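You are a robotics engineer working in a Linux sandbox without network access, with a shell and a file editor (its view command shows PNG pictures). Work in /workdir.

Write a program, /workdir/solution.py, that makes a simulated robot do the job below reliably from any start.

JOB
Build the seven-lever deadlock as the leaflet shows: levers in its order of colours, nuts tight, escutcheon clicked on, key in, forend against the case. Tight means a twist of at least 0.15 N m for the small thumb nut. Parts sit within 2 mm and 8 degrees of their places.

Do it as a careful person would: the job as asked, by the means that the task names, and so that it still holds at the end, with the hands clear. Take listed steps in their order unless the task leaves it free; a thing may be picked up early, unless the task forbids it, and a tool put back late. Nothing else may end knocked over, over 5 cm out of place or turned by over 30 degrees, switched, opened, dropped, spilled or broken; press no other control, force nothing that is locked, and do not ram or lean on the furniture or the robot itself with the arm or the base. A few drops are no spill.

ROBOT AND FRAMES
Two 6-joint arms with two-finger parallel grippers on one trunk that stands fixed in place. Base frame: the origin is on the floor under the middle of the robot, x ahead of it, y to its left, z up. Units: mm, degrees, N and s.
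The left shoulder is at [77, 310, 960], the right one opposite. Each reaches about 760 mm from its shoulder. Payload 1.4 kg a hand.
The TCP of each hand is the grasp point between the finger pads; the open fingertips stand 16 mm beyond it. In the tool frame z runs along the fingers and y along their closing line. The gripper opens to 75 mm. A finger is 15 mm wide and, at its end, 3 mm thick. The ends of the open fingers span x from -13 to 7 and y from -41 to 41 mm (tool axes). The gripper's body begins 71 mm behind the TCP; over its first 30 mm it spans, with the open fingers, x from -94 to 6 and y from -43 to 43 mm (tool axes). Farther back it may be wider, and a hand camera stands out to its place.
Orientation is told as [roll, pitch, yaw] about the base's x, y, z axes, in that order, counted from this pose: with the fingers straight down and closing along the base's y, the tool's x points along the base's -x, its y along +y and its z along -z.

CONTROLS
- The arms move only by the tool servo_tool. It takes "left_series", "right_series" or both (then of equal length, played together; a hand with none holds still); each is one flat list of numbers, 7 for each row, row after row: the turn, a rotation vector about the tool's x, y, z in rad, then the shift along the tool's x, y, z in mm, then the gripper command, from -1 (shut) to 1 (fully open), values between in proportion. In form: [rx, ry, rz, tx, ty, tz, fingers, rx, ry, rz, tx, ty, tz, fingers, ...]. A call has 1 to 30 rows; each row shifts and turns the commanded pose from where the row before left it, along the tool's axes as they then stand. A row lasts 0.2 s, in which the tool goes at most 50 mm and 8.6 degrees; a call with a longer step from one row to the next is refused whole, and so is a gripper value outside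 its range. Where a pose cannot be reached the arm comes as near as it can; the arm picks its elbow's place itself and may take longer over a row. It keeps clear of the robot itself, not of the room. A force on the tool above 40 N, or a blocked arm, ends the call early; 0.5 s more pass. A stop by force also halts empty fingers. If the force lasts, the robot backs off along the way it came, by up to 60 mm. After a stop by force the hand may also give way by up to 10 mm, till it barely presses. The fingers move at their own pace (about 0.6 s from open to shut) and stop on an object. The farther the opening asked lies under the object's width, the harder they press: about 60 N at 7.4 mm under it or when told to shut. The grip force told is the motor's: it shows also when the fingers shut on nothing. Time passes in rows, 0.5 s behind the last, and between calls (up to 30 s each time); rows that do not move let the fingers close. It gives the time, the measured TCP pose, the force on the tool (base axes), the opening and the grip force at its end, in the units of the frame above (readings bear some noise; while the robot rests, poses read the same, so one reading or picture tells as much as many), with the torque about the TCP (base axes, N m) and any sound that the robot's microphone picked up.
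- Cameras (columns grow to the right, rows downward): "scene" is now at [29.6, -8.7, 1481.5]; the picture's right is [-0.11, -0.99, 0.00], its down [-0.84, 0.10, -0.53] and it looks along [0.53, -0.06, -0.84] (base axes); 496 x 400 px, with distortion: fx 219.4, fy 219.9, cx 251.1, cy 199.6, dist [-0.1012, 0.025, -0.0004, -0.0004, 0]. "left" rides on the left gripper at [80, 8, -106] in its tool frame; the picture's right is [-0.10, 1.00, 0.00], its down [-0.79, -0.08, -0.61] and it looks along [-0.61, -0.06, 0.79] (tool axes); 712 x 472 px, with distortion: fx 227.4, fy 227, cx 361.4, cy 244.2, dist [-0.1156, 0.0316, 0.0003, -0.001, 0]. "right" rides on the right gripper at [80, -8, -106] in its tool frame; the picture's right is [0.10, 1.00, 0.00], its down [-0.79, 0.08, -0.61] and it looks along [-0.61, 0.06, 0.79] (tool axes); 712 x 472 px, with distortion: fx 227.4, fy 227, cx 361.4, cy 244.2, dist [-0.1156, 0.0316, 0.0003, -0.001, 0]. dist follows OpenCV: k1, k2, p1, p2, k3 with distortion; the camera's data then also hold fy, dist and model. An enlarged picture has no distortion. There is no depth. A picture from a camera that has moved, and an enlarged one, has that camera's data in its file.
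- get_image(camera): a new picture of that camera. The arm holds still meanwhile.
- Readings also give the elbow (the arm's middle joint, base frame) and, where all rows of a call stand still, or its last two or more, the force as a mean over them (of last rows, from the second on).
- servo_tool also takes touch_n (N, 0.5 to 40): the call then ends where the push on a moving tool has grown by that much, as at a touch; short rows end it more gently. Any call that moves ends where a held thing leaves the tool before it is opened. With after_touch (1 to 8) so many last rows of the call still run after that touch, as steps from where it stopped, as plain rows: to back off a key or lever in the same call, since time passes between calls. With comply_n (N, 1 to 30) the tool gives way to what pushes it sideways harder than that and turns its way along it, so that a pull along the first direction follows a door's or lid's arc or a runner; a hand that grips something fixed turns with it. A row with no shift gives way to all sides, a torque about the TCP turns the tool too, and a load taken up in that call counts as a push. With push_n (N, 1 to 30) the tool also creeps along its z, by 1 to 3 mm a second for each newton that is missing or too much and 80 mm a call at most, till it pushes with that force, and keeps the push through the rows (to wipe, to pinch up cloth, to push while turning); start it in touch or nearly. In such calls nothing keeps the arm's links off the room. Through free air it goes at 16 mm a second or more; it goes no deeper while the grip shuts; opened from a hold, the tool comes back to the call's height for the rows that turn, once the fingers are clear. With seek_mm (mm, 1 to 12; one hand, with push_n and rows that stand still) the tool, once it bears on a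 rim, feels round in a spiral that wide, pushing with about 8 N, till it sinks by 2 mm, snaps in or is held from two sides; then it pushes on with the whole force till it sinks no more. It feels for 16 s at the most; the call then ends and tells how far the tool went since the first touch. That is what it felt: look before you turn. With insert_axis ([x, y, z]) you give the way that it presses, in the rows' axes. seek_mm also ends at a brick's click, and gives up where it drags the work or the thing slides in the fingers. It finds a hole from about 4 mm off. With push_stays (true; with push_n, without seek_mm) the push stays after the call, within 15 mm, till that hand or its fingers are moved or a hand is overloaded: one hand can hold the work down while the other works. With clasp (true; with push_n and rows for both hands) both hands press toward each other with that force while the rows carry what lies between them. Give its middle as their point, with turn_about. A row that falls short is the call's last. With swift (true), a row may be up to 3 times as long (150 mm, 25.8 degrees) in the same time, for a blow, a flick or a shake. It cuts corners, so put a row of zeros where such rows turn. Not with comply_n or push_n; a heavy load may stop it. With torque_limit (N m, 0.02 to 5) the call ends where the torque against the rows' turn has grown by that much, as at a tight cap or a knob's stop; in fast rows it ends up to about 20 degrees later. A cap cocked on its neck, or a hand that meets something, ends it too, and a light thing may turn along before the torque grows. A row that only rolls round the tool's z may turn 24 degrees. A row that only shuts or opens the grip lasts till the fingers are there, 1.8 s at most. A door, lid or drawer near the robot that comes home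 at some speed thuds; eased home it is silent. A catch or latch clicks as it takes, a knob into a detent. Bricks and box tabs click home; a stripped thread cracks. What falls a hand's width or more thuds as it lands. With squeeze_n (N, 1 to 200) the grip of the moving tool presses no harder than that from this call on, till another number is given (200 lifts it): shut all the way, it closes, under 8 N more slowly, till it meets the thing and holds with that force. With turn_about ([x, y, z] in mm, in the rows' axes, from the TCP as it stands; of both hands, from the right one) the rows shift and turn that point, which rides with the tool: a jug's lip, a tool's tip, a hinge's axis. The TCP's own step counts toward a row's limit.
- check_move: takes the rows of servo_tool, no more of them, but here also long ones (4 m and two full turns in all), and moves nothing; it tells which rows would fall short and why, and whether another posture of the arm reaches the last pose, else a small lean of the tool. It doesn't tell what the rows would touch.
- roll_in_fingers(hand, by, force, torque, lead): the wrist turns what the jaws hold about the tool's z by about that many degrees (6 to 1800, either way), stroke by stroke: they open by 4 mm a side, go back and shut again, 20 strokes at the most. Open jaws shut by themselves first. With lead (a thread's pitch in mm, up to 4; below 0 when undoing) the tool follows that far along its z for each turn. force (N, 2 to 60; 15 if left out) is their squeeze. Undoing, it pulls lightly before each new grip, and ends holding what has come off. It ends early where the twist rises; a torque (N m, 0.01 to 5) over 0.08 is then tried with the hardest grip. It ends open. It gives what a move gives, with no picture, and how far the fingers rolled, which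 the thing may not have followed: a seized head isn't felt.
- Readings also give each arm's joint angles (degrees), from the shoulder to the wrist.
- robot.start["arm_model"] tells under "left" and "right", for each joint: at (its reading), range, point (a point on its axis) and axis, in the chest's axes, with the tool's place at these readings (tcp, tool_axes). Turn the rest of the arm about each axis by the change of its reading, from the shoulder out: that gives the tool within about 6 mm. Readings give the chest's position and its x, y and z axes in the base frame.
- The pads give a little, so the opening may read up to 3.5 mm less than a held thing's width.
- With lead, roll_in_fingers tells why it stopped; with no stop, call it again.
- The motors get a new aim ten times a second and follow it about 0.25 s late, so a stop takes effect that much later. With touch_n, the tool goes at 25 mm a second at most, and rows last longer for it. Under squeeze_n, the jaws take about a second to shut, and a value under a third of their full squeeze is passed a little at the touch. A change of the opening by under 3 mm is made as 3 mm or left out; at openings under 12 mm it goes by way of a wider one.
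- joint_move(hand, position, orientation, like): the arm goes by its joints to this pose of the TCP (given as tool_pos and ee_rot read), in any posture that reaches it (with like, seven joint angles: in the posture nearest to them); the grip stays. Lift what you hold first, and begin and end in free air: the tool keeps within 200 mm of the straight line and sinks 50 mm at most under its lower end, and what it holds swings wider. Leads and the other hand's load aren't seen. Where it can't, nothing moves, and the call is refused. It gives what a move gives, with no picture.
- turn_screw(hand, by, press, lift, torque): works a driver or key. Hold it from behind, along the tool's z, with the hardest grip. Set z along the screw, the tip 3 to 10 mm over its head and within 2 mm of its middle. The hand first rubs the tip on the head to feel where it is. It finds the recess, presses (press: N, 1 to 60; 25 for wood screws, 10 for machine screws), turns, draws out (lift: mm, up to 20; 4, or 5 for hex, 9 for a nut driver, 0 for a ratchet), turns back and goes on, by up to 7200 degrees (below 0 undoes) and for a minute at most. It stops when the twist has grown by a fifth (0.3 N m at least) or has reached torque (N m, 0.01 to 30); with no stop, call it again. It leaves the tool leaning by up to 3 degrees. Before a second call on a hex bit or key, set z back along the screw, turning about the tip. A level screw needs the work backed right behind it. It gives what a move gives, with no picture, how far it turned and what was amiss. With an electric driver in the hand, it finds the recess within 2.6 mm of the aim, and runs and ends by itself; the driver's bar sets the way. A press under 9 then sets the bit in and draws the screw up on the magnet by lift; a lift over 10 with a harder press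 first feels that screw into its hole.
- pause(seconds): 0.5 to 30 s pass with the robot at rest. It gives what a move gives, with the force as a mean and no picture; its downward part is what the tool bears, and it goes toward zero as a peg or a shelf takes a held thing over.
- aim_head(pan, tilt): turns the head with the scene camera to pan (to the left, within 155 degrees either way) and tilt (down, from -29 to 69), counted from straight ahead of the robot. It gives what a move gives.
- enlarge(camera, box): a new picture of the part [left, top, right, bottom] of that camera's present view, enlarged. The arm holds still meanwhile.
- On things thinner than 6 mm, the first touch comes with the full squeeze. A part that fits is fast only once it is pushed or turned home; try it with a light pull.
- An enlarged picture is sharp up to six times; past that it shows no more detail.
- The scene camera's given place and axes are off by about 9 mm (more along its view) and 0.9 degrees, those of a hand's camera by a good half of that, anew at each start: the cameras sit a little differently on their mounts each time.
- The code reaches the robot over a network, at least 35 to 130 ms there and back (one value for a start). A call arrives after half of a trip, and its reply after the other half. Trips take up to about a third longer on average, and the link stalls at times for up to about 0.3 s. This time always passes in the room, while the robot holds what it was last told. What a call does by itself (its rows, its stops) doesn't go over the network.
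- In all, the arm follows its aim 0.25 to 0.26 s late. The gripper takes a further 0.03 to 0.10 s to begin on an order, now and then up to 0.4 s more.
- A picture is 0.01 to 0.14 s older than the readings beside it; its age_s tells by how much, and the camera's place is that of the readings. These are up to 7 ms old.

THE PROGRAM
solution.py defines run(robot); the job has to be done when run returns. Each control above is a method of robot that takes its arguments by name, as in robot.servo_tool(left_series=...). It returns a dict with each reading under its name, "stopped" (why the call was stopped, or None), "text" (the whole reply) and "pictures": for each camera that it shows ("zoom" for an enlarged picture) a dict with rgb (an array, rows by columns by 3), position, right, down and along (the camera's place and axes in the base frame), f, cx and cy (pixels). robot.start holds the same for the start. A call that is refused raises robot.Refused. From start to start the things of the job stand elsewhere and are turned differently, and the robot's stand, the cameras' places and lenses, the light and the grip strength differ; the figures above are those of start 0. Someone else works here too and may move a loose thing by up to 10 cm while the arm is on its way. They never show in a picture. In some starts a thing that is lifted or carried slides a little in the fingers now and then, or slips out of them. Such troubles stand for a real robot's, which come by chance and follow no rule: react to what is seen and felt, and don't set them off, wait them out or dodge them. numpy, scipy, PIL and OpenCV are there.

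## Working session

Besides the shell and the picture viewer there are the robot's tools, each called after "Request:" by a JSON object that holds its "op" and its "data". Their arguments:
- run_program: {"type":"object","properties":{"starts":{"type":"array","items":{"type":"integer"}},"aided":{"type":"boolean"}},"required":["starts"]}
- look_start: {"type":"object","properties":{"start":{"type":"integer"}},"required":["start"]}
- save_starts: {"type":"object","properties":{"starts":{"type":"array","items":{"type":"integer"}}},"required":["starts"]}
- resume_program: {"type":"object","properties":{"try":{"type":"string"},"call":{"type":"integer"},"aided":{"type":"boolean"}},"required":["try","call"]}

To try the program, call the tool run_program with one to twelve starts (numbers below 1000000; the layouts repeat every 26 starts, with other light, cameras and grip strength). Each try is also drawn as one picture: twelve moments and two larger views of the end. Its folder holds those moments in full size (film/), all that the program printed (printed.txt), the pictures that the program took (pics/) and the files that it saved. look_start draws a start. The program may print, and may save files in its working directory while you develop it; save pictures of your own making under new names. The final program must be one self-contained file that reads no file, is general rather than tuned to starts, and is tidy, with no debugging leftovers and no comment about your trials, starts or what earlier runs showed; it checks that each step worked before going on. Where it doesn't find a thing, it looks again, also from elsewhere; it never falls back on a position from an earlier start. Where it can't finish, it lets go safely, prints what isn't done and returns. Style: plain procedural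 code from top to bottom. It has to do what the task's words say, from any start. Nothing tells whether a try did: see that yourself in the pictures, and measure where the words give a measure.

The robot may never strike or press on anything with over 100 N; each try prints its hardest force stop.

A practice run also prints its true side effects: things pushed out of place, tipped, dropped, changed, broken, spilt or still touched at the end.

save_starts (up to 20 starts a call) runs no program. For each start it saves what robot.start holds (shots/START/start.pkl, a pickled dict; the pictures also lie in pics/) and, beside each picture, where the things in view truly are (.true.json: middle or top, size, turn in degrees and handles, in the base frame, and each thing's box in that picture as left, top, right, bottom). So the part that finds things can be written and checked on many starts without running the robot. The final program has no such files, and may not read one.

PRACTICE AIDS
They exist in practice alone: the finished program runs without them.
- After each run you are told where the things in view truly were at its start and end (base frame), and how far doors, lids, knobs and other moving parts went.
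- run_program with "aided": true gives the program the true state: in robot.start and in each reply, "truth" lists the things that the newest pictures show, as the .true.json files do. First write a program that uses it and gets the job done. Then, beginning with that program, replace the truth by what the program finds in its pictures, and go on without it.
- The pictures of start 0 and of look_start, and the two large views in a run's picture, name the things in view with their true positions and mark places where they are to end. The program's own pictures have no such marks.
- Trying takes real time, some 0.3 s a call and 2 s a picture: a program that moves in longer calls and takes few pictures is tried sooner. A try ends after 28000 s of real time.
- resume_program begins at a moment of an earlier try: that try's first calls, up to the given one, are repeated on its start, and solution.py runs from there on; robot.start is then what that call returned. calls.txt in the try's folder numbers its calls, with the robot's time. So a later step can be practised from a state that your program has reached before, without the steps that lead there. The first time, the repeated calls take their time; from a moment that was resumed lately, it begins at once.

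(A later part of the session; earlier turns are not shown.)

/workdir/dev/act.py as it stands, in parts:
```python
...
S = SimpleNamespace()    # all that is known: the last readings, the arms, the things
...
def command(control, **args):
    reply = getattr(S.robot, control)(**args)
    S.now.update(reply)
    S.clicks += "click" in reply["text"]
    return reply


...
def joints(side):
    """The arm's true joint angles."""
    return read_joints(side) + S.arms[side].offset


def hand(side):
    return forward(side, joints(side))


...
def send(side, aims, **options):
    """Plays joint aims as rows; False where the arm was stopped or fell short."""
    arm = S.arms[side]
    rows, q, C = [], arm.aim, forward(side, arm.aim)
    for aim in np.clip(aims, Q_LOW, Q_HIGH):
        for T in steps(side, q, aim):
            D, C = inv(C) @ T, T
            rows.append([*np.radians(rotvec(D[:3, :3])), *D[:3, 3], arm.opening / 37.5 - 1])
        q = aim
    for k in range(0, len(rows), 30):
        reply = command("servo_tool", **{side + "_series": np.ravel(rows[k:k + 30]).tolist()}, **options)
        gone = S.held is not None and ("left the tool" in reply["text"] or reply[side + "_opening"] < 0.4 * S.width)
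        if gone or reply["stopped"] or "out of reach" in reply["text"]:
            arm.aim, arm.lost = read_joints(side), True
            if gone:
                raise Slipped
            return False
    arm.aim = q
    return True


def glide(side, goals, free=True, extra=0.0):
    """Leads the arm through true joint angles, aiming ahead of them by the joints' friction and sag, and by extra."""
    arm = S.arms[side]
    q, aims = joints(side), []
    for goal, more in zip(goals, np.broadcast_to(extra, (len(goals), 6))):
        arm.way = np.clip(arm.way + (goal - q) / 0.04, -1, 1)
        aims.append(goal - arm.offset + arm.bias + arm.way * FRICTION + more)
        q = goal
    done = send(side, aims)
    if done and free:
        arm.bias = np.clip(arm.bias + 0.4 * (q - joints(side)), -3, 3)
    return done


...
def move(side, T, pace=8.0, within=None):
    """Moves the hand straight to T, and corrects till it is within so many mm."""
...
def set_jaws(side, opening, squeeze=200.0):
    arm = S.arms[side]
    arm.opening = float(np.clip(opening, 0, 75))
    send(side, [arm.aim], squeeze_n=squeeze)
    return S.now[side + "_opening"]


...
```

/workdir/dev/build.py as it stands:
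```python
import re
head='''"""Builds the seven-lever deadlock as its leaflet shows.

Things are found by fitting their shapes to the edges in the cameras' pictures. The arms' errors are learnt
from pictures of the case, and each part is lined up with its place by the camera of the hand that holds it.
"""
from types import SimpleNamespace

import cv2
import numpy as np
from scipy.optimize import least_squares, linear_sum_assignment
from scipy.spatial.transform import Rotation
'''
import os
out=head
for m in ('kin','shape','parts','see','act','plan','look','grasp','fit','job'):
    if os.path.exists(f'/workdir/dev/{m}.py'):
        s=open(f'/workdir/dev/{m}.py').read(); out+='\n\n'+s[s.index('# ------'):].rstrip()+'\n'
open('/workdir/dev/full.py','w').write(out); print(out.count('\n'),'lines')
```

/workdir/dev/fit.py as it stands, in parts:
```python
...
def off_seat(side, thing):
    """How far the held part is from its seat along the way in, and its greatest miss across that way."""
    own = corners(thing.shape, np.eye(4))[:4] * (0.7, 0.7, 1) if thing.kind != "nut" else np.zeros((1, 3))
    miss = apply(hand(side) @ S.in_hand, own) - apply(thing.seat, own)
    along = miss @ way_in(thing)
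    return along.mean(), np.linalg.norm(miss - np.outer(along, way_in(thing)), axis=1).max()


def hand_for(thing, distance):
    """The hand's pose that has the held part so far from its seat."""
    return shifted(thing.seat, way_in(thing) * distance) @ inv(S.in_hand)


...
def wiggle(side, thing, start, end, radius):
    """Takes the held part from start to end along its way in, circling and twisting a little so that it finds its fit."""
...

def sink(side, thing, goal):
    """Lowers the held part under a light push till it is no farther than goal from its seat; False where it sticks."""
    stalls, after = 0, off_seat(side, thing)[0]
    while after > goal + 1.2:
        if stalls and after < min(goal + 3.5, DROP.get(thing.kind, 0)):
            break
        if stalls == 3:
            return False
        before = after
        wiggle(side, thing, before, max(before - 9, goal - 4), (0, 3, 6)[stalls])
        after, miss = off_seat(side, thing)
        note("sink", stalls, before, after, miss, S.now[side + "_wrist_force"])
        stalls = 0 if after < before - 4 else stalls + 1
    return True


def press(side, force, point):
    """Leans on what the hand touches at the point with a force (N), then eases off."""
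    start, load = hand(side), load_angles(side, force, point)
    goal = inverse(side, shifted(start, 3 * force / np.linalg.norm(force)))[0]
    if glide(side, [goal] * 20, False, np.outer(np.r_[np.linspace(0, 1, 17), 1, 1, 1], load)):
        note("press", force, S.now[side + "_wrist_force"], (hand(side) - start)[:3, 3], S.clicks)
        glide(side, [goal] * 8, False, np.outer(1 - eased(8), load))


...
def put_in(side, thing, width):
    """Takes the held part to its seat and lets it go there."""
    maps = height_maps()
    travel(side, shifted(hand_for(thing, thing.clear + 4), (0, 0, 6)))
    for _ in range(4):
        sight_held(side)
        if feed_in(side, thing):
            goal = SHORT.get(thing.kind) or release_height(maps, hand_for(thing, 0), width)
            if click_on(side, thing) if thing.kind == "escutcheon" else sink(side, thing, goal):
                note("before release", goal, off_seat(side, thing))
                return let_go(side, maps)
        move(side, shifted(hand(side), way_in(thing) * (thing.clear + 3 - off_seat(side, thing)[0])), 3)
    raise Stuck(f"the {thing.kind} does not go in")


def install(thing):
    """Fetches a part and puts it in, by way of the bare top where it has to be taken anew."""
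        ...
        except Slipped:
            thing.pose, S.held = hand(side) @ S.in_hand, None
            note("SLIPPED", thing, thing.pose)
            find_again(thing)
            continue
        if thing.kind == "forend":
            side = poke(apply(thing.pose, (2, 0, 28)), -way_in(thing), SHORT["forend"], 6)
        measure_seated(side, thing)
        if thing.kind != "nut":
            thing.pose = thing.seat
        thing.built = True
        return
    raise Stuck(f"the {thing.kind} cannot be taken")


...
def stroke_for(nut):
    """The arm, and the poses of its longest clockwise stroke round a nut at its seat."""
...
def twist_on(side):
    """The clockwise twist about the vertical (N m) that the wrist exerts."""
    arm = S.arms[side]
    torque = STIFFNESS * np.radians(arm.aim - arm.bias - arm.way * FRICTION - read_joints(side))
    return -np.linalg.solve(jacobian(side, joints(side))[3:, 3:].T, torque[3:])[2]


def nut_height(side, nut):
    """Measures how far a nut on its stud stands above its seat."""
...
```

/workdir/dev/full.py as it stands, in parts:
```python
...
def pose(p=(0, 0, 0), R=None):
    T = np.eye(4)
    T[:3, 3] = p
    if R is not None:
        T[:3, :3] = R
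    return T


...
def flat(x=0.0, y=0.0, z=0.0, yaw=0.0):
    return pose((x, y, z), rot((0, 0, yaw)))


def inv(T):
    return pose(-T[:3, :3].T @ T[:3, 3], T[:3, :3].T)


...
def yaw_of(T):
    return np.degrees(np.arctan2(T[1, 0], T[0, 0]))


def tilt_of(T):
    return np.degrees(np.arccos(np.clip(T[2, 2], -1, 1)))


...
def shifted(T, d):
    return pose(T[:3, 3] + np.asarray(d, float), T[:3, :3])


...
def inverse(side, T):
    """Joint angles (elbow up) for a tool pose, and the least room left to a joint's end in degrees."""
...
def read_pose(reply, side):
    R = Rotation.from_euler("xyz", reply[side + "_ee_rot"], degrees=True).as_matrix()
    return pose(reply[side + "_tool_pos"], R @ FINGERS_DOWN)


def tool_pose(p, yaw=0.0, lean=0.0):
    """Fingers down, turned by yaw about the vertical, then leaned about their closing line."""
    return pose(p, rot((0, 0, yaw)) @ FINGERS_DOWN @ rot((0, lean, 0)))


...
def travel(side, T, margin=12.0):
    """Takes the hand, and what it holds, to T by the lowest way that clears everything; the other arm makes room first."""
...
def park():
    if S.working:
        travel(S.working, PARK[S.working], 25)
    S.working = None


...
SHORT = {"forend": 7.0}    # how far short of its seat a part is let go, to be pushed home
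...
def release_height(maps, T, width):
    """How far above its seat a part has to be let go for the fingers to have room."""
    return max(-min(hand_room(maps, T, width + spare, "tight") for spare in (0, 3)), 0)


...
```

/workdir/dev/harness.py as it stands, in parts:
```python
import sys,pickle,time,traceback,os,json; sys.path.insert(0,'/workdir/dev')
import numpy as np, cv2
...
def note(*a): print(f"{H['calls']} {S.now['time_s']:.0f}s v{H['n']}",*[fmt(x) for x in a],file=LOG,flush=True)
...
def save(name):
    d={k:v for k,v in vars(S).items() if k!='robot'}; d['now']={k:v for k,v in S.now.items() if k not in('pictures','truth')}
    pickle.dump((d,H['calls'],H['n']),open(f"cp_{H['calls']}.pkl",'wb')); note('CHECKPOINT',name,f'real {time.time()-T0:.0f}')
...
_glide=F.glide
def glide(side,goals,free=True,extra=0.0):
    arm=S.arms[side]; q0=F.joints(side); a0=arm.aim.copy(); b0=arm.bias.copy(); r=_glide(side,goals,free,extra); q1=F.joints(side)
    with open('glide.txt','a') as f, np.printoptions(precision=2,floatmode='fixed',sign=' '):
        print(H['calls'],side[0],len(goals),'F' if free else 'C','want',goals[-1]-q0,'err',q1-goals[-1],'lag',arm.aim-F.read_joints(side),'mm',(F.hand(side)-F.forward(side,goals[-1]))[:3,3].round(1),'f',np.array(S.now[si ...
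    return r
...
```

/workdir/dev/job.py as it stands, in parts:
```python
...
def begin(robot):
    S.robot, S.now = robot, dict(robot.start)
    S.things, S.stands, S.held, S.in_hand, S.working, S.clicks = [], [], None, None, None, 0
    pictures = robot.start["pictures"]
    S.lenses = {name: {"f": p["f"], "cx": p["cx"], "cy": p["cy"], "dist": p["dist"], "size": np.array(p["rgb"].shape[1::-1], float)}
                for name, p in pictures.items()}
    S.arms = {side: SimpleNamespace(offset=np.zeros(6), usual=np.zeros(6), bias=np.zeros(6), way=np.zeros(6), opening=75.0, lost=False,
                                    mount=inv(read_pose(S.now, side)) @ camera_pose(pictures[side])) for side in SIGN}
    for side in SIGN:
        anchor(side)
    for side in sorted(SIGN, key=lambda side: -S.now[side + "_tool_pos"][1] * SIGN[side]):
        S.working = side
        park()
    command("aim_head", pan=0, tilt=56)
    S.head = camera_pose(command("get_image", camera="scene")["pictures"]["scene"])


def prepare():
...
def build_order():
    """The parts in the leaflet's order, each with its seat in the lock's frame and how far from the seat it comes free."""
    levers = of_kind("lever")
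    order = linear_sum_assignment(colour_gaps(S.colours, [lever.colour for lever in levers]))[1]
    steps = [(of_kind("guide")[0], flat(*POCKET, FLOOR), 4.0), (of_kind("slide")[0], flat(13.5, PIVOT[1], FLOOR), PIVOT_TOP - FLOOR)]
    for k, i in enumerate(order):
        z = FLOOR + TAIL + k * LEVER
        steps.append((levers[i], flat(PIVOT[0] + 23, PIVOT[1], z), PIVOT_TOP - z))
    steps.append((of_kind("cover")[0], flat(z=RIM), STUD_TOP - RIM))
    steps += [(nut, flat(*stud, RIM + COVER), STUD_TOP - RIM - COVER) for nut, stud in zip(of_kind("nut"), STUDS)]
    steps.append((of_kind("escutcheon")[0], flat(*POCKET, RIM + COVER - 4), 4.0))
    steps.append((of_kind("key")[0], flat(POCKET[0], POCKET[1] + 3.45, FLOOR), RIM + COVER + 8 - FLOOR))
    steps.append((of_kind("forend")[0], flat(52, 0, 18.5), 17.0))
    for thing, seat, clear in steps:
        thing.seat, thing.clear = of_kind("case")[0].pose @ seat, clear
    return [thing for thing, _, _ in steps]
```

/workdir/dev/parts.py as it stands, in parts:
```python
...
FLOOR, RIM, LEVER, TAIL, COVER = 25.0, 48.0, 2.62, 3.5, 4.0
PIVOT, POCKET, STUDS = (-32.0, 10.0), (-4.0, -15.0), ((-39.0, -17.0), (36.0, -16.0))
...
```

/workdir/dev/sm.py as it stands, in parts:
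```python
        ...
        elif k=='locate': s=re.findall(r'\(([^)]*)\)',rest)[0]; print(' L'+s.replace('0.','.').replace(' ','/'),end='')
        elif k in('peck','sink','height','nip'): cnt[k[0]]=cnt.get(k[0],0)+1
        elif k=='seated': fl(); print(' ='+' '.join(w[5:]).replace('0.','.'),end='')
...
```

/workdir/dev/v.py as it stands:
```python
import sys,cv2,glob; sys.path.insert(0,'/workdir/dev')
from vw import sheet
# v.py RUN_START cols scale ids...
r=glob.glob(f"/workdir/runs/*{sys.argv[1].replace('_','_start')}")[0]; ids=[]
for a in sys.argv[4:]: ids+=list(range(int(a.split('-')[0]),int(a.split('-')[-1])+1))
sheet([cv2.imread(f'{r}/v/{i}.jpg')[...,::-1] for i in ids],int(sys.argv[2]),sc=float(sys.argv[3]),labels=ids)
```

Request:
{"op": "run_program", "data": {"starts": [0,4,5], "aided": true}}

```text
start 0: the program ran to its end; ended at 1351 s after 563 calls; force stops 0; side effects: lev nut1 is still touched; picture: runs/024_start0/film.png
truly, at the start (base frame, mm): deadlock slide middle [428.0, -296.0, 751.0], turned 108.0 degrees; key guide middle [450.0, -3.0, 751.0], turned -79.0 degrees; deadlock lever middle [428.0, 257.0, 759.0], turned -160.0 degrees; deadlock lever middle [596.0, 258.0, 759.0], turned 164.0 degrees; deadlock lever middle [391.0, 367.0, 759.0], turned -161.0 degrees; deadlock lever middle [571.0, 145.0, 759.0], turned 169.0 degrees; deadlock lever middle [446.0, 202.0, 759.0], turned -165.0 degrees; deadlock lever middle [409.0, 312.0, 759.0], turned -161.0 degrees; deadlock lever middle [583.0, 202.0, 759.0], turned 169.0 degrees; deadlock cover middle [416.0, -130.0, 760.0], turned -98.0 degrees; deadlock key middle [674.0, -136.0, 781.0], turned -68.0 degrees; deadlock forend middle [721.0, -309.0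, 763.0], turned -73.0 degrees; small thumb nut middle [556.0, -249.0, 745.0], turned 98.0 degrees; small thumb nut middle [597.0, -337.0, 745.0], turned 122.0 degrees; keyhole escutcheon middle [504.0, -191.0, 746.0], turned 160.0 degrees; long lever rest middle [418.0, 284.0, 749.0], turned -72.0 degrees
truly, at the end (base frame, mm): deadlock slide middle [545.0, -19.0, 776.0], turned -90.0 degrees; key guide middle [520.0, -1.0, 776.0], turned -90.0 degrees; deadlock lever middle [546.0, 4.0, 770.0], turned -89.0 degrees; deadlock lever middle [545.0, 4.0, 783.0], turned -90.0 degrees; deadlock lever middle [546.0, 4.0, 775.0], turned -88.0 degrees; deadlock lever middle [546.0, 4.0, 778.0], turned -89.0 degrees; deadlock lever middle [545.0, 4.0, 780.0], turned -90.0 degrees; deadlock lever middle [546.0, 4.0, 773.0], turned -88.0 degrees; deadlock lever middle [545.0, 4.0, 786.0], turned -90.0 degrees; deadlock cover middle [535.0, -5.0, 790.0], turned -90.0 degrees; deadlock key middle [674.0, -136.0, 781.0], turned -68.0 degrees; deadlock forend middle [721.0, -309.0, 763.0], turned -73.0 degrees; small thumb nut middle [518.0, 34.0, 798.0], turned 122.0 degrees; small thumb nut middle [520.0, -40.0, 819.0], turned 92.0 degrees; keyhole escutcheon middle [504.0, -191.0, 746.0], turned 160.0 degrees; cover rest middle [416.0, -130.0, 749.0], turned -98.0 degrees

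start 4: the program ran to its end; ended at 1491 s after 592 calls; force stops 0; side effects: lev cover is still touched; lev rose is still touched; picture: runs/024_start4/film.png
truly, at the start (base frame, mm): deadlock slide middle [294.0, 26.0, 751.0], turned 102.0 degrees; key guide middle [452.0, -313.0, 751.0], turned 174.0 degrees; deadlock lever middle [365.0, 241.0, 759.0], turned 179.0 degrees; deadlock lever middle [513.0, 305.0, 759.0], turned -177.0 degrees; deadlock lever middle [371.0, 357.0, 759.0], turned 178.0 degrees; deadlock lever middle [526.0, 190.0, 759.0], turned -172.0 degrees; deadlock lever middle [362.0, 183.0, 759.0], turned 174.0 degrees; deadlock lever middle [368.0, 299.0, 759.0], turned 178.0 degrees; deadlock lever middle [520.0, 247.0, 759.0], turned -172.0 degrees; deadlock cover middle [344.0, -174.0, 760.0], turned -121.0 degrees; deadlock key middle [538.0, -81.0, 781.0], turned -104.0 degrees; deadlock forend middle [547.0, -292.0, 763.0], turned -98.0 degrees; small thumb nut middle [262.0, -148.0, 745.0], turned -124.0 degrees; small thumb nut middle [476.0, -383.0, 745.0], turned -64.0 degrees; keyhole escutcheon middle [373.0, -308.0, 746.0], turned -67.0 degrees; cover rest middle [344.0, -174.0, 749.0], turned -121.0 degrees
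truly, at the end (base frame, mm): deadlock slide middle [445.0, -19.0, 776.0], turned -90.0 degrees; key guide middle [420.0, -1.0, 776.0], turned -90.0 degrees; deadlock lever middle [445.0, 4.0, 770.0], turned -90.0 degrees; deadlock lever middle [446.0, 4.0, 783.0], turned -89.0 degrees; deadlock lever middle [445.0, 4.0, 775.0], turned -90.0 degrees; deadlock lever middle [445.0, 4.0, 786.0], turned -90.0 degrees; deadlock lever middle [446.0, 4.0, 780.0], turned -89.0 degrees; deadlock lever middle [445.0, 4.0, 773.0], turned -90.0 degrees; deadlock lever middle [445.0, 4.0, 778.0], turned -90.0 degrees; deadlock cover middle [435.0, -6.0, 790.0], turned -90.0 degrees; deadlock key middle [538.0, -81.0, 781.0], turned -104.0 degrees; deadlock forend middle [547.0, -292.0, 763.0], turned -98.0 degrees; small thumb nut middle [419.0, -41.0, 798.0], turned 139.0 degrees; small thumb nut middle [418.0, 34.0, 798.0], turned -147.0 degrees; keyhole escutcheon middle [420.0, -2.0, 794.0], turned -91.0 degrees; key stand middle [535.0, -80.0, 754.0], turned -104.0 degrees

start 5: the program ran to its end; ended at 256 s after 111 calls; force stops 0; side effects: lev ward is still touched; picture: runs/024_start5/film.png
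truly, at the start (base frame, mm): deadlock slide middle [385.0, -352.0, 751.0], turned 12.0 degrees; key guide middle [311.0, 86.0, 751.0], turned 134.0 degrees; deadlock lever middle [318.0, 354.0, 759.0], turned 166.0 degrees; deadlock lever middle [500.0, 363.0, 759.0], turned 175.0 degrees; deadlock lever middle [350.0, 466.0, 759.0], turned 165.0 degrees; deadlock lever middle [496.0, 247.0, 759.0], turned 180.0 degrees; deadlock lever middle [301.0, 299.0, 759.0], turned 161.0 degrees; deadlock lever middle [334.0, 410.0, 759.0], turned 165.0 degrees; deadlock lever middle [498.0, 305.0, 759.0], turned 180.0 degrees; deadlock cover middle [343.0, -68.0, 760.0], turned -67.0 degrees; deadlock key middle [529.0, -42.0, 781.0], turned -58.0 degrees; deadlock forend middle [668.0, -199.0, 763.0], turned -80.0 degrees; small thumb nut middle [228.0, -173.0, 745.0], turned 20.0 degrees; small thumb nut middle [522.0, -254.0, 745.0], turned -120.0 degrees; keyhole escutcheon middle [401.0, -196.0, 746.0], turned -95.0 degrees; cover rest middle [343.0, -68.0, 749.0], turned -67.0 degrees
truly, at the end (base frame, mm): deadlock slide middle [385.0, -352.0, 751.0], turned 12.0 degrees; key guide middle [421.0, 99.0, 781.0], turned -89.0 degrees; deadlock lever middle [318.0, 354.0, 759.0], turned 166.0 degrees; deadlock lever middle [500.0, 363.0, 759.0], turned 175.0 degrees; deadlock lever middle [350.0, 466.0, 759.0], turned 165.0 degrees; deadlock lever middle [496.0, 247.0, 759.0], turned 180.0 degrees; deadlock lever middle [301.0, 299.0, 759.0], turned 161.0 degrees; deadlock lever middle [334.0, 410.0, 759.0], turned 165.0 degrees; deadlock lever middle [498.0, 305.0, 759.0], turned 180.0 degrees; deadlock cover middle [343.0, -68.0, 760.0], turned -67.0 degrees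; deadlock key middle [529.0, -42.0, 781.0], turned -58.0 degrees; deadlock forend middle [668.0, -199.0, 763.0], turned -80.0 degrees; small thumb nut middle [228.0, -173.0, 745.0], turned 20.0 degrees; small thumb nut middle [522.0, -254.0, 745.0], turned -120.0 degrees; keyhole escutcheon middle [401.0, -196.0, 746.0], turned -95.0 degrees; key stand middle [526.0, -43.0, 754.0], turned -58.0 degrees
```

```bash
cd /workdir; python3 dev/sm.py 24 | cut -c1-420
```

```text
== 024_start0
 52 v17 gui r L.84/.72 p5 s1 =.79 .78 [-.1 -.6 1.1|.8 -.0 -.5]
 77 v26 sli r L.79 p2 s3 =.85 .85 [.4 -.3 .5|-.0 .1 .1]
101 v32 lev l L.72 p2 s2 =.73 .73 [.2 .2 .4|.6 -.2 .2]
124 v38 lev l L.67 p2 s1 =.77 .77 [.3 .2 .3|.7 -.7 .9]
144 v44 lev l L.62 p2 s2 =.68 .68 [.3 -.0 .4|.8 -.5 .8]
168 v50 lev l STAGE L.68
182 v52 lev r L.70 <196 ! servo_tool stopped in row 23 (right hand): the held thing left the tool; the commanded pos> <196 SLIPPED lever [517.8 1.0 817.7|-3.4 1.3 -75.9]> <216 found again lever 0.77 [432.0 -24.6 740.0|0.0 0.0 173.8] [2.4 -84.9 -82.7|1.2 3.8 -110.3]>
216 v56 lev l L.80 p2 s1 =.80 .80 [.4 -.2 .6|.7 .0 .4]
240 v62 lev l L.59 p2 s2 =.58 .58 [.3 .0 .2|.1 -.1 .1]
261 v68 lev l STAGE L.68
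274 v70 lev l L.72
276 v71 lev l L.74 p2 s1 =.83 .81 [.3 -.7 .5|.5 .1 .1]
300 v77 lev l STAGE L.68
314 v79 lev r L.70 p3 =.74 .74 [.4 -.5 .1|1.0 .1 .2]
340 v86 cov r L.54/.49 p2 s2 =.46 .46 [-.6 -.0 -.8|.5 .5 -.1]
362 v92 nut r L.66 p2 s2 =.66 .15 [-.3 .0 4.7|-.4 .7 .0] <382 stroke left 21 [515.3 17.4 810.1|-52.4 126.5 21.7]> h8 <482 ! servo_tool stopped in row 15 (left hand): the held thing left the tool; the commanded pose> h2 n8
514 v108 nut r L.65 p8 s12 <563 STUCK the nut does not go in>
== 024_start4
 54 v17 gui r L.94/.66 p2 =.90 .88 [.2 -.8 1.4|.4 -.0 .1]
 73 v23 sli r L.86 p2 s3 =.88 .88 [.4 -.4 .4|-.3 .2 .0]
 95 v29 lev l L.80 p2 s2 =.79 .79 [.3 .4 .2|.4 -.0 .2]
118 v35 lev l L.69 p3 s2 =.79 .78 [.2 -.3 .6|.2 -.1 .4]
143 v42 lev l L.69 p2 s2 =.84 .84 [.3 -.1 -.0|.6 .1 -.1]
164 v48 lev l L.75 p2 s2 =.85 .85 [.3 -.3 .3|.7 .1 .2]
185 v54 lev l L.67 p2 s1 =.75 .75 [.2 .5 .1|-.1 -.2 .4]
205 v60 lev l L.70 p2 s1 =.87 .87 [.2 .4 .1|-.0 -.0 .7]
225 v66 lev l L.76 p2 s1 =.81 .79 [-.4 -.5 .4|.1 .2 .4]
245 v72 cov r L.68/.62 p2 s4 =.60 .60 [.0 .5 .1|.7 -.1 .0]
268 v78 nut r L.62 p2 s3 =.63 .35 [-.9 .2 6.7|-.3 -.2 .0] <290 stroke right 25 [427.8 35.8 811.7|-168.8 45.2 22.2]> h7 <373 ! servo_tool stopped in row 21 (right hand): the held thing left the tool; the commanded pos> h1 n3
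387 v92 nut r L.58 p4 s6 =.83 .62 [-.5 -.8 6.4|.0 -.1 .0] <421 stroke right 25 [427.2 -37.9 811.0|173.9 -46.6 0.0]> h8 n8
509 v109 esc r L.62/.77
512 v110 esc r L.75 p4 <530 ! servo_tool None heard: snap> <532 pressed 14 0 (0.08 0.67)> <535 pressed 21 0 (0.07 0.70)> <538 pressed 29 0 (-0.00 0.71)> p2 <547 pressed 14 0 (-0.02 0.71)> <550 pressed 21 0 (-0.08 0.69)> <553 pressed 29 0 (0.02 0.74)> <556 ! servo_tool None heard: pop> p6 <570 pressed 14 0 (1.86 0.34)> <571 ! servo_tool None heard: snap> <573 pressed 21 0 (0.05 0.86)> <576 pressed 29 0 (0.12 0.94)> p2
== 024_start5
 54 v17 gui l L.87/.62 p12 s12 <111 STUCK the guide does not go in>
```

```bash
cd /workdir; grep -E " (height|nip) " runs/024_start4/log.txt | cut -d' ' -f4- | tr '\n' ';' | sed 's/height/h/g; s/nip/n/g'; echo; echo; grep -E " (height|nip) " runs/024_start0/log.txt | cut -d' ' -f4- | tr '\n' ';'| sed 's/height/h/g; s/nip/n/g'; echo; echo; grep -E "peck|sink|in hand|at grip|gripped|plan|locate" runs/024_start5/log.txt | cut -d' ' -f3- | cut -c1-100 | head -24; python3 dev/v.py 24_5 3 0.9 20 22 24
```

```text
h 4.90 (-121.00);h 4.23 (-119.00);h 3.40 (-117.00);h 2.62 (-111.00);h 1.77 (-108.00);h 0.93 (-106.00);h -0.01 (-106.00);h -0.12 (-146.00);n 2.00 -0.48 0.30 0.20 19.50;n 2.70 -1.40 0.26 0.24 19.50;n 3.40 -1.90 0.30 0.25 19.50;h 4.51 (137.00 -147.00);h 4.01 (138.00 -147.00);h 3.15 (139.00 -147.00);h 2.37 (139.00 -147.00);h 1.56 (139.00 -147.00);h 0.78 (139.00 -147.00);h -0.03 (147.00 -147.00);h -0.14 (146.00 -147.00);n 2.00 -1.09 0.14 0.06 19.70;n 3.36 -2.10 0.23 0.11 19.70;n 4.19 -2.99 0.21 0.12 19.70;n 5.14 -4.09 0.18 0.14 19.70;n 6.27 -4.60 0.29 0.14 19.70;n 6.97 -5.49 0.26 0.14 19.70;n 7.67 -6.20 0.25 0.14 19.70;n 8.44 -6.59 0.34 0.19 19.70;

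h 4.74 (131.00);h 4.25 (-171.00);h 3.51 (-110.00);h 2.84 (-47.00);h 2.35 (14.00);h 1.71 (73.00);h 0.80 (135.00);h 0.31 (-163.00);h 0.10 (135.00);h 0.17 (133.00);n 2.00 -1.68 0.16 0.05 19.60;n 3.26 -3.01 0.13 0.08 19.60;n 4.68 -4.36 -0.02 -0.04 19.80;n 6.68 -6.34 0.09 0.10 19.80;n 8.33 -7.60 0.26 0.06 19.80;n 9.03 -8.61 0.04 0.10 19.80;n 10.97 -10.13 0.29 0.09 19.80;n 11.67 -10.71 0.35 0.07 19.80;

v17 plan guide left [0.0 0.4 28.0|127.3 -127.3 -0.0] 0.00 0.00 34.00 None
v18 locate guide (0.87 0.62) [-1.3 -0.7 0.9|0.4 0.3 5.8]
v18 at grip [0.1 -0.4 1.1|-0.1 -0.1 0.1]
v18 gripped 15.30 16.00
v19 in hand guide 0.83 [-0.2 -1.4 -0.5|0.5 0.5 0.2]
v20 in hand guide 0.76 [0.1 -0.4 0.6|0.1 0.1 -0.1]
v21 in hand guide 0.72 [0.0 -0.0 0.1|0.1 -0.0 0.1]
v21 peck 0 0.48 [-0.2 -0.3 4.5|-0.0 0.1 0.2]
v22 in hand guide 0.75 [0.0 0.2 -0.1|0.4 -0.1 0.0]
v22 peck 1 0.97 [-0.3 0.5 5.0|0.3 0.0 -0.1]
v23 in hand guide 0.73 [0.0 -0.1 0.0|-0.1 0.1 -0.0]
v23 peck 2 -2.39 [-0.4 -0.7 1.6|-0.4 0.1 -0.0]
v23 sink 0 1.61 1.38 0.90 (0.70 0.00 3.60)
v23 sink 1 1.38 1.36 1.00 (-2.80 0.60 3.20)
v23 sink 2 1.36 1.74 0.94 (-0.40 -0.40 0.30)
v24 in hand guide 0.77 [-0.0 -0.1 0.1|-0.0 0.1 -0.1]
v25 in hand guide 0.73 [0.0 -0.1 0.1|-0.1 -0.2 -0.0]
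v25 peck 0 1.22 [-1.9 -1.6 5.2|-0.2 -0.0 -0.2]
v26 in hand guide 0.77 [0.0 0.1 -0.0|0.2 0.0 -0.1]
v26 peck 1 1.25 [0.7 0.6 5.2|0.3 0.3 -0.1]
v27 in hand guide 0.75 [-0.0 -0.1 -0.0|-0.2 0.1 -0.1]
v27 peck 2 -2.22 [-0.2 -1.2 1.8|-0.4 0.3 0.1]
v27 sink 0 1.78 1.61 1.17 (1.50 -0.70 4.50)
v27 sink 1 1.61 1.62 1.05 (-2.20 -0.10 0.70)
```

View /workdir/pics/m.png

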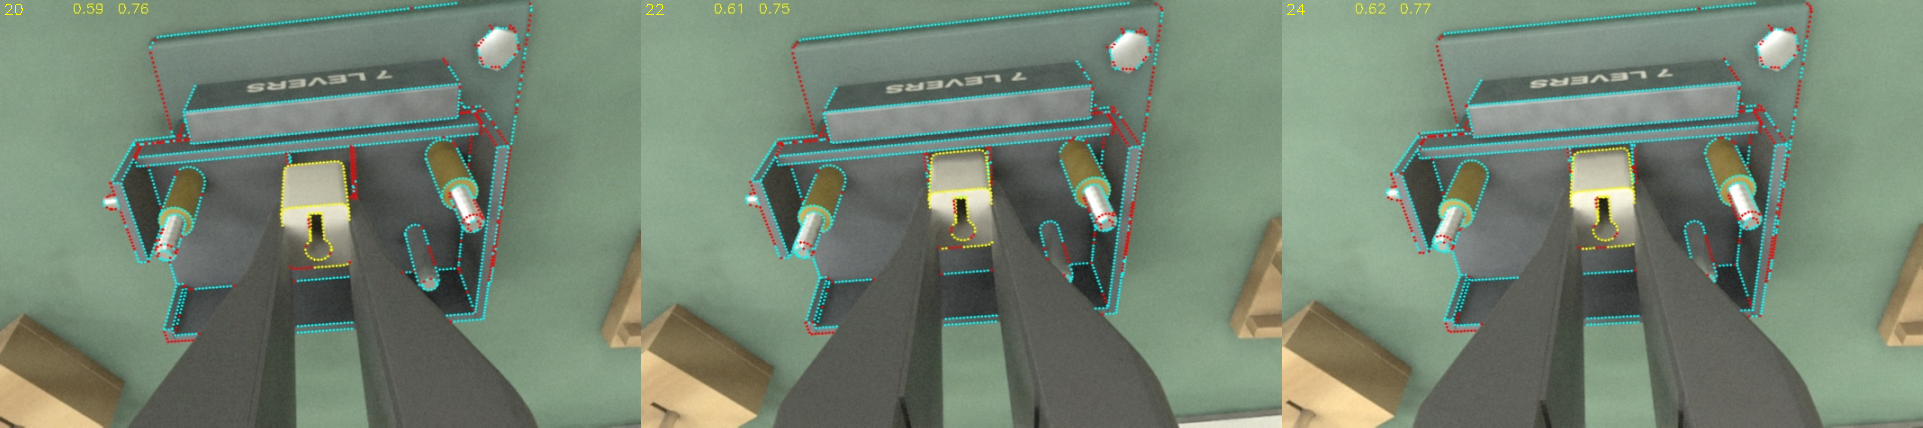

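```bash
cd /workdir/dev; cat > ed.py <<'E'
def sub(f,a,b,n=1):
    s=open(f).read(); assert a in s,(f,a[:60]); open(f,'w').write(s.replace(a,b,n))
def between(f,a,b,new):
    s=open(f).read(); i=s.index(a); j=s.index(b,i) if b else len(s); open(f,'w').write(s[:i]+new+s[j:])
E
python3 - <<'E'
from ed import *
sub('act.py','''S.clicks += "click" in reply["text"]''','''S.clicks += "click" in reply["text"] or "snap" in reply["text"]''')
sub('job.py','flat(*POCKET, FLOOR), 4.0)','flat(POCKET[0], POCKET[1] - 0.3, FLOOR + 0.7), 3.6)')
between('fit.py','def sink(','def press(','''def sink(side, thing, goal):
    """Lowers the held part under a light push till it is no farther than goal from its seat; False where it sticks."""
    stalls, after = 0, off_seat(side, thing)[0]
    while after > goal + 1.2:
        if stalls and after < goal + (3.5 if thing.kind == "lever" else 2):
            break
        if stalls == 3:
            return False
        before = after
        wiggle(side, thing, before, max(before - 9, goal - (1 if thing.kind in SHORT else 4)), (0, 3, 6)[stalls])
        after, miss = off_seat(side, thing)
        note("sink", stalls, before, after, miss, S.now[side + "_wrist_force"])
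        stalls = 0 if after < before - 4 else stalls + 1
    return True


''')
sub('fit.py','''            goal = SHORT.get(thing.kind) or release_height(maps, hand_for(thing, 0), width)
''','''            goal = 5.0 if thing.kind == "nut" else SHORT.get(thing.kind) or release_height(maps, hand_for(thing, 0), width)
''')
sub('fit.py','''        if thing.kind != "nut":
            thing.pose = thing.seat
''','''        thing.pose = shifted(thing.seat, (0, 0, 5.0 * (thing.kind == "nut")))
''')
sub('act.py','def glide(side, goals, free=True, extra=0.0):','def glide(side, goals, free=True, extra=0.0, **options):')
sub('act.py','    done = send(side, aims)\n    if done and free','    done = send(side, aims, **options)\n    if done and free')
sub('harness.py','def glide(side,goals,free=True,extra=0.0):','def glide(side,goals,free=True,extra=0.0,**o):')
sub('harness.py','r=_glide(side,goals,free,extra)','r=_glide(side,goals,free,extra,**o)')
E
python3 build.py; cd ..; cat > solution.py <<'E'
import sys; sys.path.insert(0,'/workdir/dev')
from harness import *
def yaw():
    F.command('get_image',camera=S.working); return [t['yaw'] for t in S.now.get('truth',[]) if 'nut' in t['name'] and t['centre'][2]>780]
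def near_seat(nut):
    side,stroke=F.stroke_for(nut); note('stroke',side,len(stroke),F.tilt_of(stroke[0]@F.pose(R=F.FINGERS_DOWN))); S.arms[side].opening=36.
    F.travel(side,F.shifted(stroke[0],(0,0,22)))
    for k in range(25):
        h=F.nut_height(side,nut); poses=[F.shifted(T,(0,0,max(h-.5,0))) for T in stroke]
        F.move(side,poses[0],3,within=1.5); F.set_jaws(side,0,12 if h>1.2 else 40)
        ok=F.glide(side,[F.inverse(side,F.shifted(T,(0,0,-2)))[0] for T in poses],False,torque_limit=0.1)
        note('run',h,ok,F.yaw_of(F.hand(side)@F.inv(stroke[0])),S.now[side+'_opening'],*([yaw()] if h<1.2 else []))
        F.set_jaws(side,36); F.move(side,poses[0],8)
        if not ok and h<1.2: break
    F.move(side,stroke[0],3,within=1.); F.set_jaws(side,0); start=F.hand(side); c=F.pose(nut.seat[:3,3])
    for k in range(1,22):
        F.glide(side,[F.inverse(side,c@F.flat(yaw=-2.*k)@F.inv(c)@start)[0]]*3,False); a=F.yaw_of(F.hand(side)@F.inv(start))
        note('nip',2*k,2*k+a,F.twist_on(side),S.now[side+'_moment'][2],S.now[side+'_opening'],yaw())
        if 2*k+a>8 or S.now[side+'_opening']<15: break
    F.glide(side,[F.joints(side)]*2,False); F.set_jaws(side,36); F.move(side,F.shifted(F.hand(side),(0,0,25)),5)
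@guard
def run(robot):
    F.begin(robot); F.prepare(); S.order=O=F.build_order(); save('ready')
    for k in (0,1,9,14,10):
        F.install(O[k]); save(O[k].kind)
    near_seat(O[10]); F.park()
    side='left'; S.arms[side].opening=75.
    for y,yw in ((150,90),(150,-90),(150,0)):
        T=F.tool_pose((290,y,815),yw)
        if F.inverse(side,T)[1]<3: continue
        F.travel(side,F.shifted(T,(0,0,30))); F.move(side,T); d=T[:3,:3].T@(-5,0,0)
        r=robot.check_move(left_series=[0,0,0,*d,1]*30); note('CHECK',yw,F.read_pose(S.now,side)[:3,3],r['text'][:330].replace('\n',' '))
    F.park()
E
```

```text
1689 lines
```

Request:
{"op": "run_program", "data": {"starts": [0,4], "aided": true}}

```text
start 0: the program ran to its end; ended at 1143 s after 456 calls; force stops 0; side effects: none; picture: runs/025_start0/film.png
truly, at the start (base frame, mm): deadlock slide middle [428.0, -296.0, 751.0], turned 108.0 degrees; key guide middle [450.0, -3.0, 751.0], turned -79.0 degrees; deadlock lever middle [428.0, 257.0, 759.0], turned -160.0 degrees; deadlock lever middle [596.0, 258.0, 759.0], turned 164.0 degrees; deadlock lever middle [391.0, 367.0, 759.0], turned -161.0 degrees; deadlock lever middle [571.0, 145.0, 759.0], turned 169.0 degrees; deadlock lever middle [446.0, 202.0, 759.0], turned -165.0 degrees; deadlock lever middle [409.0, 312.0, 759.0], turned -161.0 degrees; deadlock lever middle [583.0, 202.0, 759.0], turned 169.0 degrees; deadlock cover middle [416.0, -130.0, 760.0], turned -98.0 degrees; deadlock key middle [674.0, -136.0, 781.0], turned -68.0 degrees; deadlock forend middle [721.0, -309.0, 763.0], turned -73.0 degrees; small thumb nut middle [556.0, -249.0, 745.0], turned 98.0 degrees; small thumb nut middle [597.0, -337.0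, 745.0], turned 122.0 degrees; keyhole escutcheon middle [504.0, -191.0, 746.0], turned 160.0 degrees; long lever rest middle [418.0, 284.0, 749.0], turned -72.0 degrees
truly, at the end (base frame, mm): deadlock slide middle [545.0, -12.0, 776.0], turned -90.0 degrees; key guide middle [520.0, -1.0, 776.0], turned -90.0 degrees; deadlock lever middle [428.0, 257.0, 759.0], turned -160.0 degrees; deadlock lever middle [596.0, 258.0, 759.0], turned 164.0 degrees; deadlock lever middle [391.0, 367.0, 759.0], turned -161.0 degrees; deadlock lever middle [571.0, 145.0, 759.0], turned 169.0 degrees; deadlock lever middle [446.0, 202.0, 759.0], turned -165.0 degrees; deadlock lever middle [409.0, 312.0, 759.0], turned -161.0 degrees; deadlock lever middle [583.0, 202.0, 759.0], turned 169.0 degrees; deadlock cover middle [535.0, -5.0, 790.0], turned -91.0 degrees; deadlock key middle [674.0, -136.0, 781.0], turned -68.0 degrees; deadlock forend middle [532.0, -67.0, 757.0], turned -93.0 degrees; small thumb nut middle [518.0, 34.0, 798.0], turned 121.0 degrees; small thumb nut middle [597.0, -337.0, 745.0], turned 122.0 degrees; keyhole escutcheon middle [504.0, -191.0, 746.0], turned 160.0 degrees; latch plate middle [435.0, -661.0, 760.0], turned 3.0 degrees

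start 4: the program ran to its end; ended at 747 s after 327 calls; force stops 0; side effects: none; picture: runs/025_start4/film.png
truly, at the start (base frame, mm): deadlock slide middle [294.0, 26.0, 751.0], turned 102.0 degrees; key guide middle [452.0, -313.0, 751.0], turned 174.0 degrees; deadlock lever middle [365.0, 241.0, 759.0], turned 179.0 degrees; deadlock lever middle [513.0, 305.0, 759.0], turned -177.0 degrees; deadlock lever middle [371.0, 357.0, 759.0], turned 178.0 degrees; deadlock lever middle [526.0, 190.0, 759.0], turned -172.0 degrees; deadlock lever middle [362.0, 183.0, 759.0], turned 174.0 degrees; deadlock lever middle [368.0, 299.0, 759.0], turned 178.0 degrees; deadlock lever middle [520.0, 247.0, 759.0], turned -172.0 degrees; deadlock cover middle [344.0, -174.0, 760.0], turned -121.0 degrees; deadlock key middle [538.0, -81.0, 781.0], turned -104.0 degrees; deadlock forend middle [547.0, -292.0, 763.0], turned -98.0 degrees; small thumb nut middle [262.0, -148.0, 745.0], turned -124.0 degrees; small thumb nut middle [476.0, -383.0, 745.0], turned -64.0 degrees; keyhole escutcheon middle [373.0, -308.0, 746.0], turned -67.0 degrees; cover rest middle [344.0, -174.0, 749.0], turned -121.0 degrees
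truly, at the end (base frame, mm): deadlock slide middle [445.0, -18.0, 776.0], turned -90.0 degrees; key guide middle [420.0, -1.0, 776.0], turned -90.0 degrees; deadlock lever middle [365.0, 241.0, 759.0], turned 179.0 degrees; deadlock lever middle [513.0, 305.0, 759.0], turned -177.0 degrees; deadlock lever middle [371.0, 357.0, 759.0], turned 178.0 degrees; deadlock lever middle [526.0, 190.0, 759.0], turned -172.0 degrees; deadlock lever middle [362.0, 183.0, 759.0], turned 174.0 degrees; deadlock lever middle [368.0, 299.0, 759.0], turned 178.0 degrees; deadlock lever middle [520.0, 247.0, 759.0], turned -172.0 degrees; deadlock cover middle [435.0, -6.0, 790.0], turned -90.0 degrees; deadlock key middle [538.0, -81.0, 781.0], turned -104.0 degrees; deadlock forend middle [435.0, -58.0, 774.0], turned -90.0 degrees; small thumb nut middle [262.0, -148.0, 745.0], turned -124.0 degrees; small thumb nut middle [418.0, 34.0, 798.0], turned 95.0 degrees; keyhole escutcheon middle [373.0, -308.0, 746.0], turned -67.0 degrees; latch plate middle [335.0, -661.0, 760.0], turned 3.0 degrees
```

```bash
cd /workdir; sed -i "s/elif k in('peck','sink','height','nip')/elif k in('peck','sink','height','nip','run')/" dev/sm.py; python3 dev/sm.py 25 | cut -c1-420; for s in 0 4; do grep -E " (run|nip) " runs/025_start$s/log.txt | cut -d' ' -f4- | tail -n 26 | tr '\n' ';' | sed 's/nip/n/g; s/\.00//g'; echo; done; grep -h CHECK\  runs/025_start4/log.txt
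```

```text
== 025_start0
 52 v17 gui r L.84/.72 p8 =.79 .79 [.3 -.7 .5|.8 -.0 -.3]
 85 v29 sli r L.81 p2 s4 =.87 .85 [.4 -.0 1.5|-.1 -.6 -.0]
109 v35 cov r L.50/.46 p2 s2 =.44 .44 [-.9 .0 -.5|.9 .1 -.7]
132 v41 for r L.69/.68 p4 s4 =.57 .23 [8.3 -.1 .0|.2 -.9 -3.2]
173 v51 nut r L.66 p2 s1 =.63 .14 [-.8 -.2 5.8|-.4 .7 .0] <198 stroke left 21 45.00> r15 <316 ! servo_tool stopped in row 15 (left hand): the held thing left the tool; the commanded pose> r1 <324 ! servo_tool stopped in row 25 (left hand): the held thing left the tool; the commanded pose> r2 <339 ! servo_tool stopped in row 20 (left hand): the torque grew by the amount asked; the command> r2 <354 ! servo_tool stopped
== 025_start4
 54 v17 gui r L.94/.65 p2 =.89 .89 [.1 -.4 .2|.3 -.1 .1]
 74 v23 sli r L.88 p2 s3 =.88 .88 [.4 -.4 .4|-.3 .2 .0]
 98 v29 cov r L.67/.61 p2 s1 =.65 .59 [.2 .6 .3|.2 -.2 -.0]
118 v35 for r L.95/.95 p2 s1 =.84 .84 [.2 -.1 -.3|-.2 .0 -.0]
148 v42 nut r L.65 p2 =.71 .27 [-1.5 .2 8.0|-.5 .0 -.0] <167 stroke right 25 15.00> r11 <260 ! servo_tool stopped in row 3 (right hand): the torque grew by the amount asked; the command> r1 n21 <318 CHECK 90 [284.5 149.1 814.8] left hand would fall short: row 9, 12, 14, 17, 19, 20, 21, 22, 23, > <321 CHECK -90 [284.7 151.7 815.2] left hand would fall short: row 14, 15, 16, 17, 18, 19, 20, 21, 22> <323 CHECK 0 [282.9 
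run 5 False -74.72 0.80;run 5 False -72.12 0;run 5 True -149.63 19.90;run 5 False -75.42 8.60;run 5 False -97.07 0;n 2 0.42 0.03 0.04 19.60 (143);n 4 0.60 0.28 -0.02 19.60 (142);n 6 0.81 0.26 0.01 19.60 (141);n 8 0.59 0.22 0.04 19.60 (140);n 10 0.89 0.35 0.07 19.40 (138);n 12 1.13 0.47 0.12 19.40 (137);n 14 0.99 0.30 0.12 19.40 (136);n 16 1.22 0.44 0.12 19.40 (134);n 18 1.22 0.46 0.24 19.40 (133);n 20 1.04 0.28 0.19 19.40 (131);n 22 1.56 0.57 0.15 19.40 (130);n 24 1.23 0.31 0.14 19.40 (129);n 26 1.46 0.40 0.14 19.40 (127);n 28 1.49 0.37 0.19 19.40 (126);n 30 1.91 0.53 0.18 19.40 (124);n 32 1.65 0.40 0.18 19.40 (123);n 34 1.83 0.50 0.20 19.40 (122);n 36 1.85 0.49 0.24 19.40 (122);n 38 1.73 0.44 0.18 19.40 (122);n 40 2 0.51 0.14 19.40 (121);n 42 1.72 0.38 0.10 19.40 (121);
run 2.41 True -179.73 20.10;run 1.97 True -179.71 20.10;run 1.69 True -179.36 20.10;run 1.14 True -179.57 19.60 (138);run 0.73 False -0.48 19.60 (137);n 2 0.23 0.06 0.01 19.40 (135);n 4 0.20 0.04 0.02 19.40 (133);n 6 0.17 -0 0.06 19.40 (131);n 8 0.19 0.05 0.03 19.40 (129);n 10 0.04 -0.02 0.05 19.40 (127);n 12 -0.07 -0.04 0.04 19.40 (125);n 14 0.09 0.03 0.04 19.40 (123);n 16 0.13 -0.03 0.03 19.40 (121);n 18 0.03 -0.01 0.05 19.40 (119);n 20 0.25 0.01 0.08 19.40 (117);n 22 0.10 -0 0.06 19.50 (115);n 24 0.15 0.01 0.06 19.40 (113);n 26 -0.18 -0.06 0.01 19.40 (111);n 28 0.45 0.10 0.03 19.40 (109);n 30 0.29 -0 0.02 19.50 (107);n 32 0.27 0.03 0.03 19.50 (105);n 34 0.09 -0.05 0.02 19.50 (103);n 36 -0.06 -0.05 0.07 19.50 (101);n 38 0.32 0.05 0.03 19.50 (99);n 40 0.17 0.01 0.03 19.50 (97);n 42 0.11 -0.02 0.01 19.50 (95);
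318 725s v60 CHECK 90 [284.5 149.1 814.8] left hand would fall short: row 9, 12, 14, 17, 19, 20, 21, 22, 23, 24, 25, 26, 27, 28, 29, 30 (row 9: joint 6 at its end (1 is at the shoulder); short by 6.0 mm and 0.0 degrees; no clear posture reaches the last pose from here)
321 737s v60 CHECK -90 [284.7 151.7 815.2] left hand would fall short: row 14, 15, 16, 17, 18, 19, 20, 21, 22, 23, 24, 25, 26, 27, 28, 29, 30 (row 14: the arm would meet the robot's body; short by 5.0 mm and 0.0 degrees; no clear posture reaches the last pose from here)
323 743s v60 CHECK 0 [282.9 150.  815.8] left hand would fall short: row 23, 24, 25, 26, 27, 28, 29, 30 (row 23: the arm would meet the robot's body; short by 5.0 mm and 0.0 degrees; no clear posture reaches the last pose from here)
```

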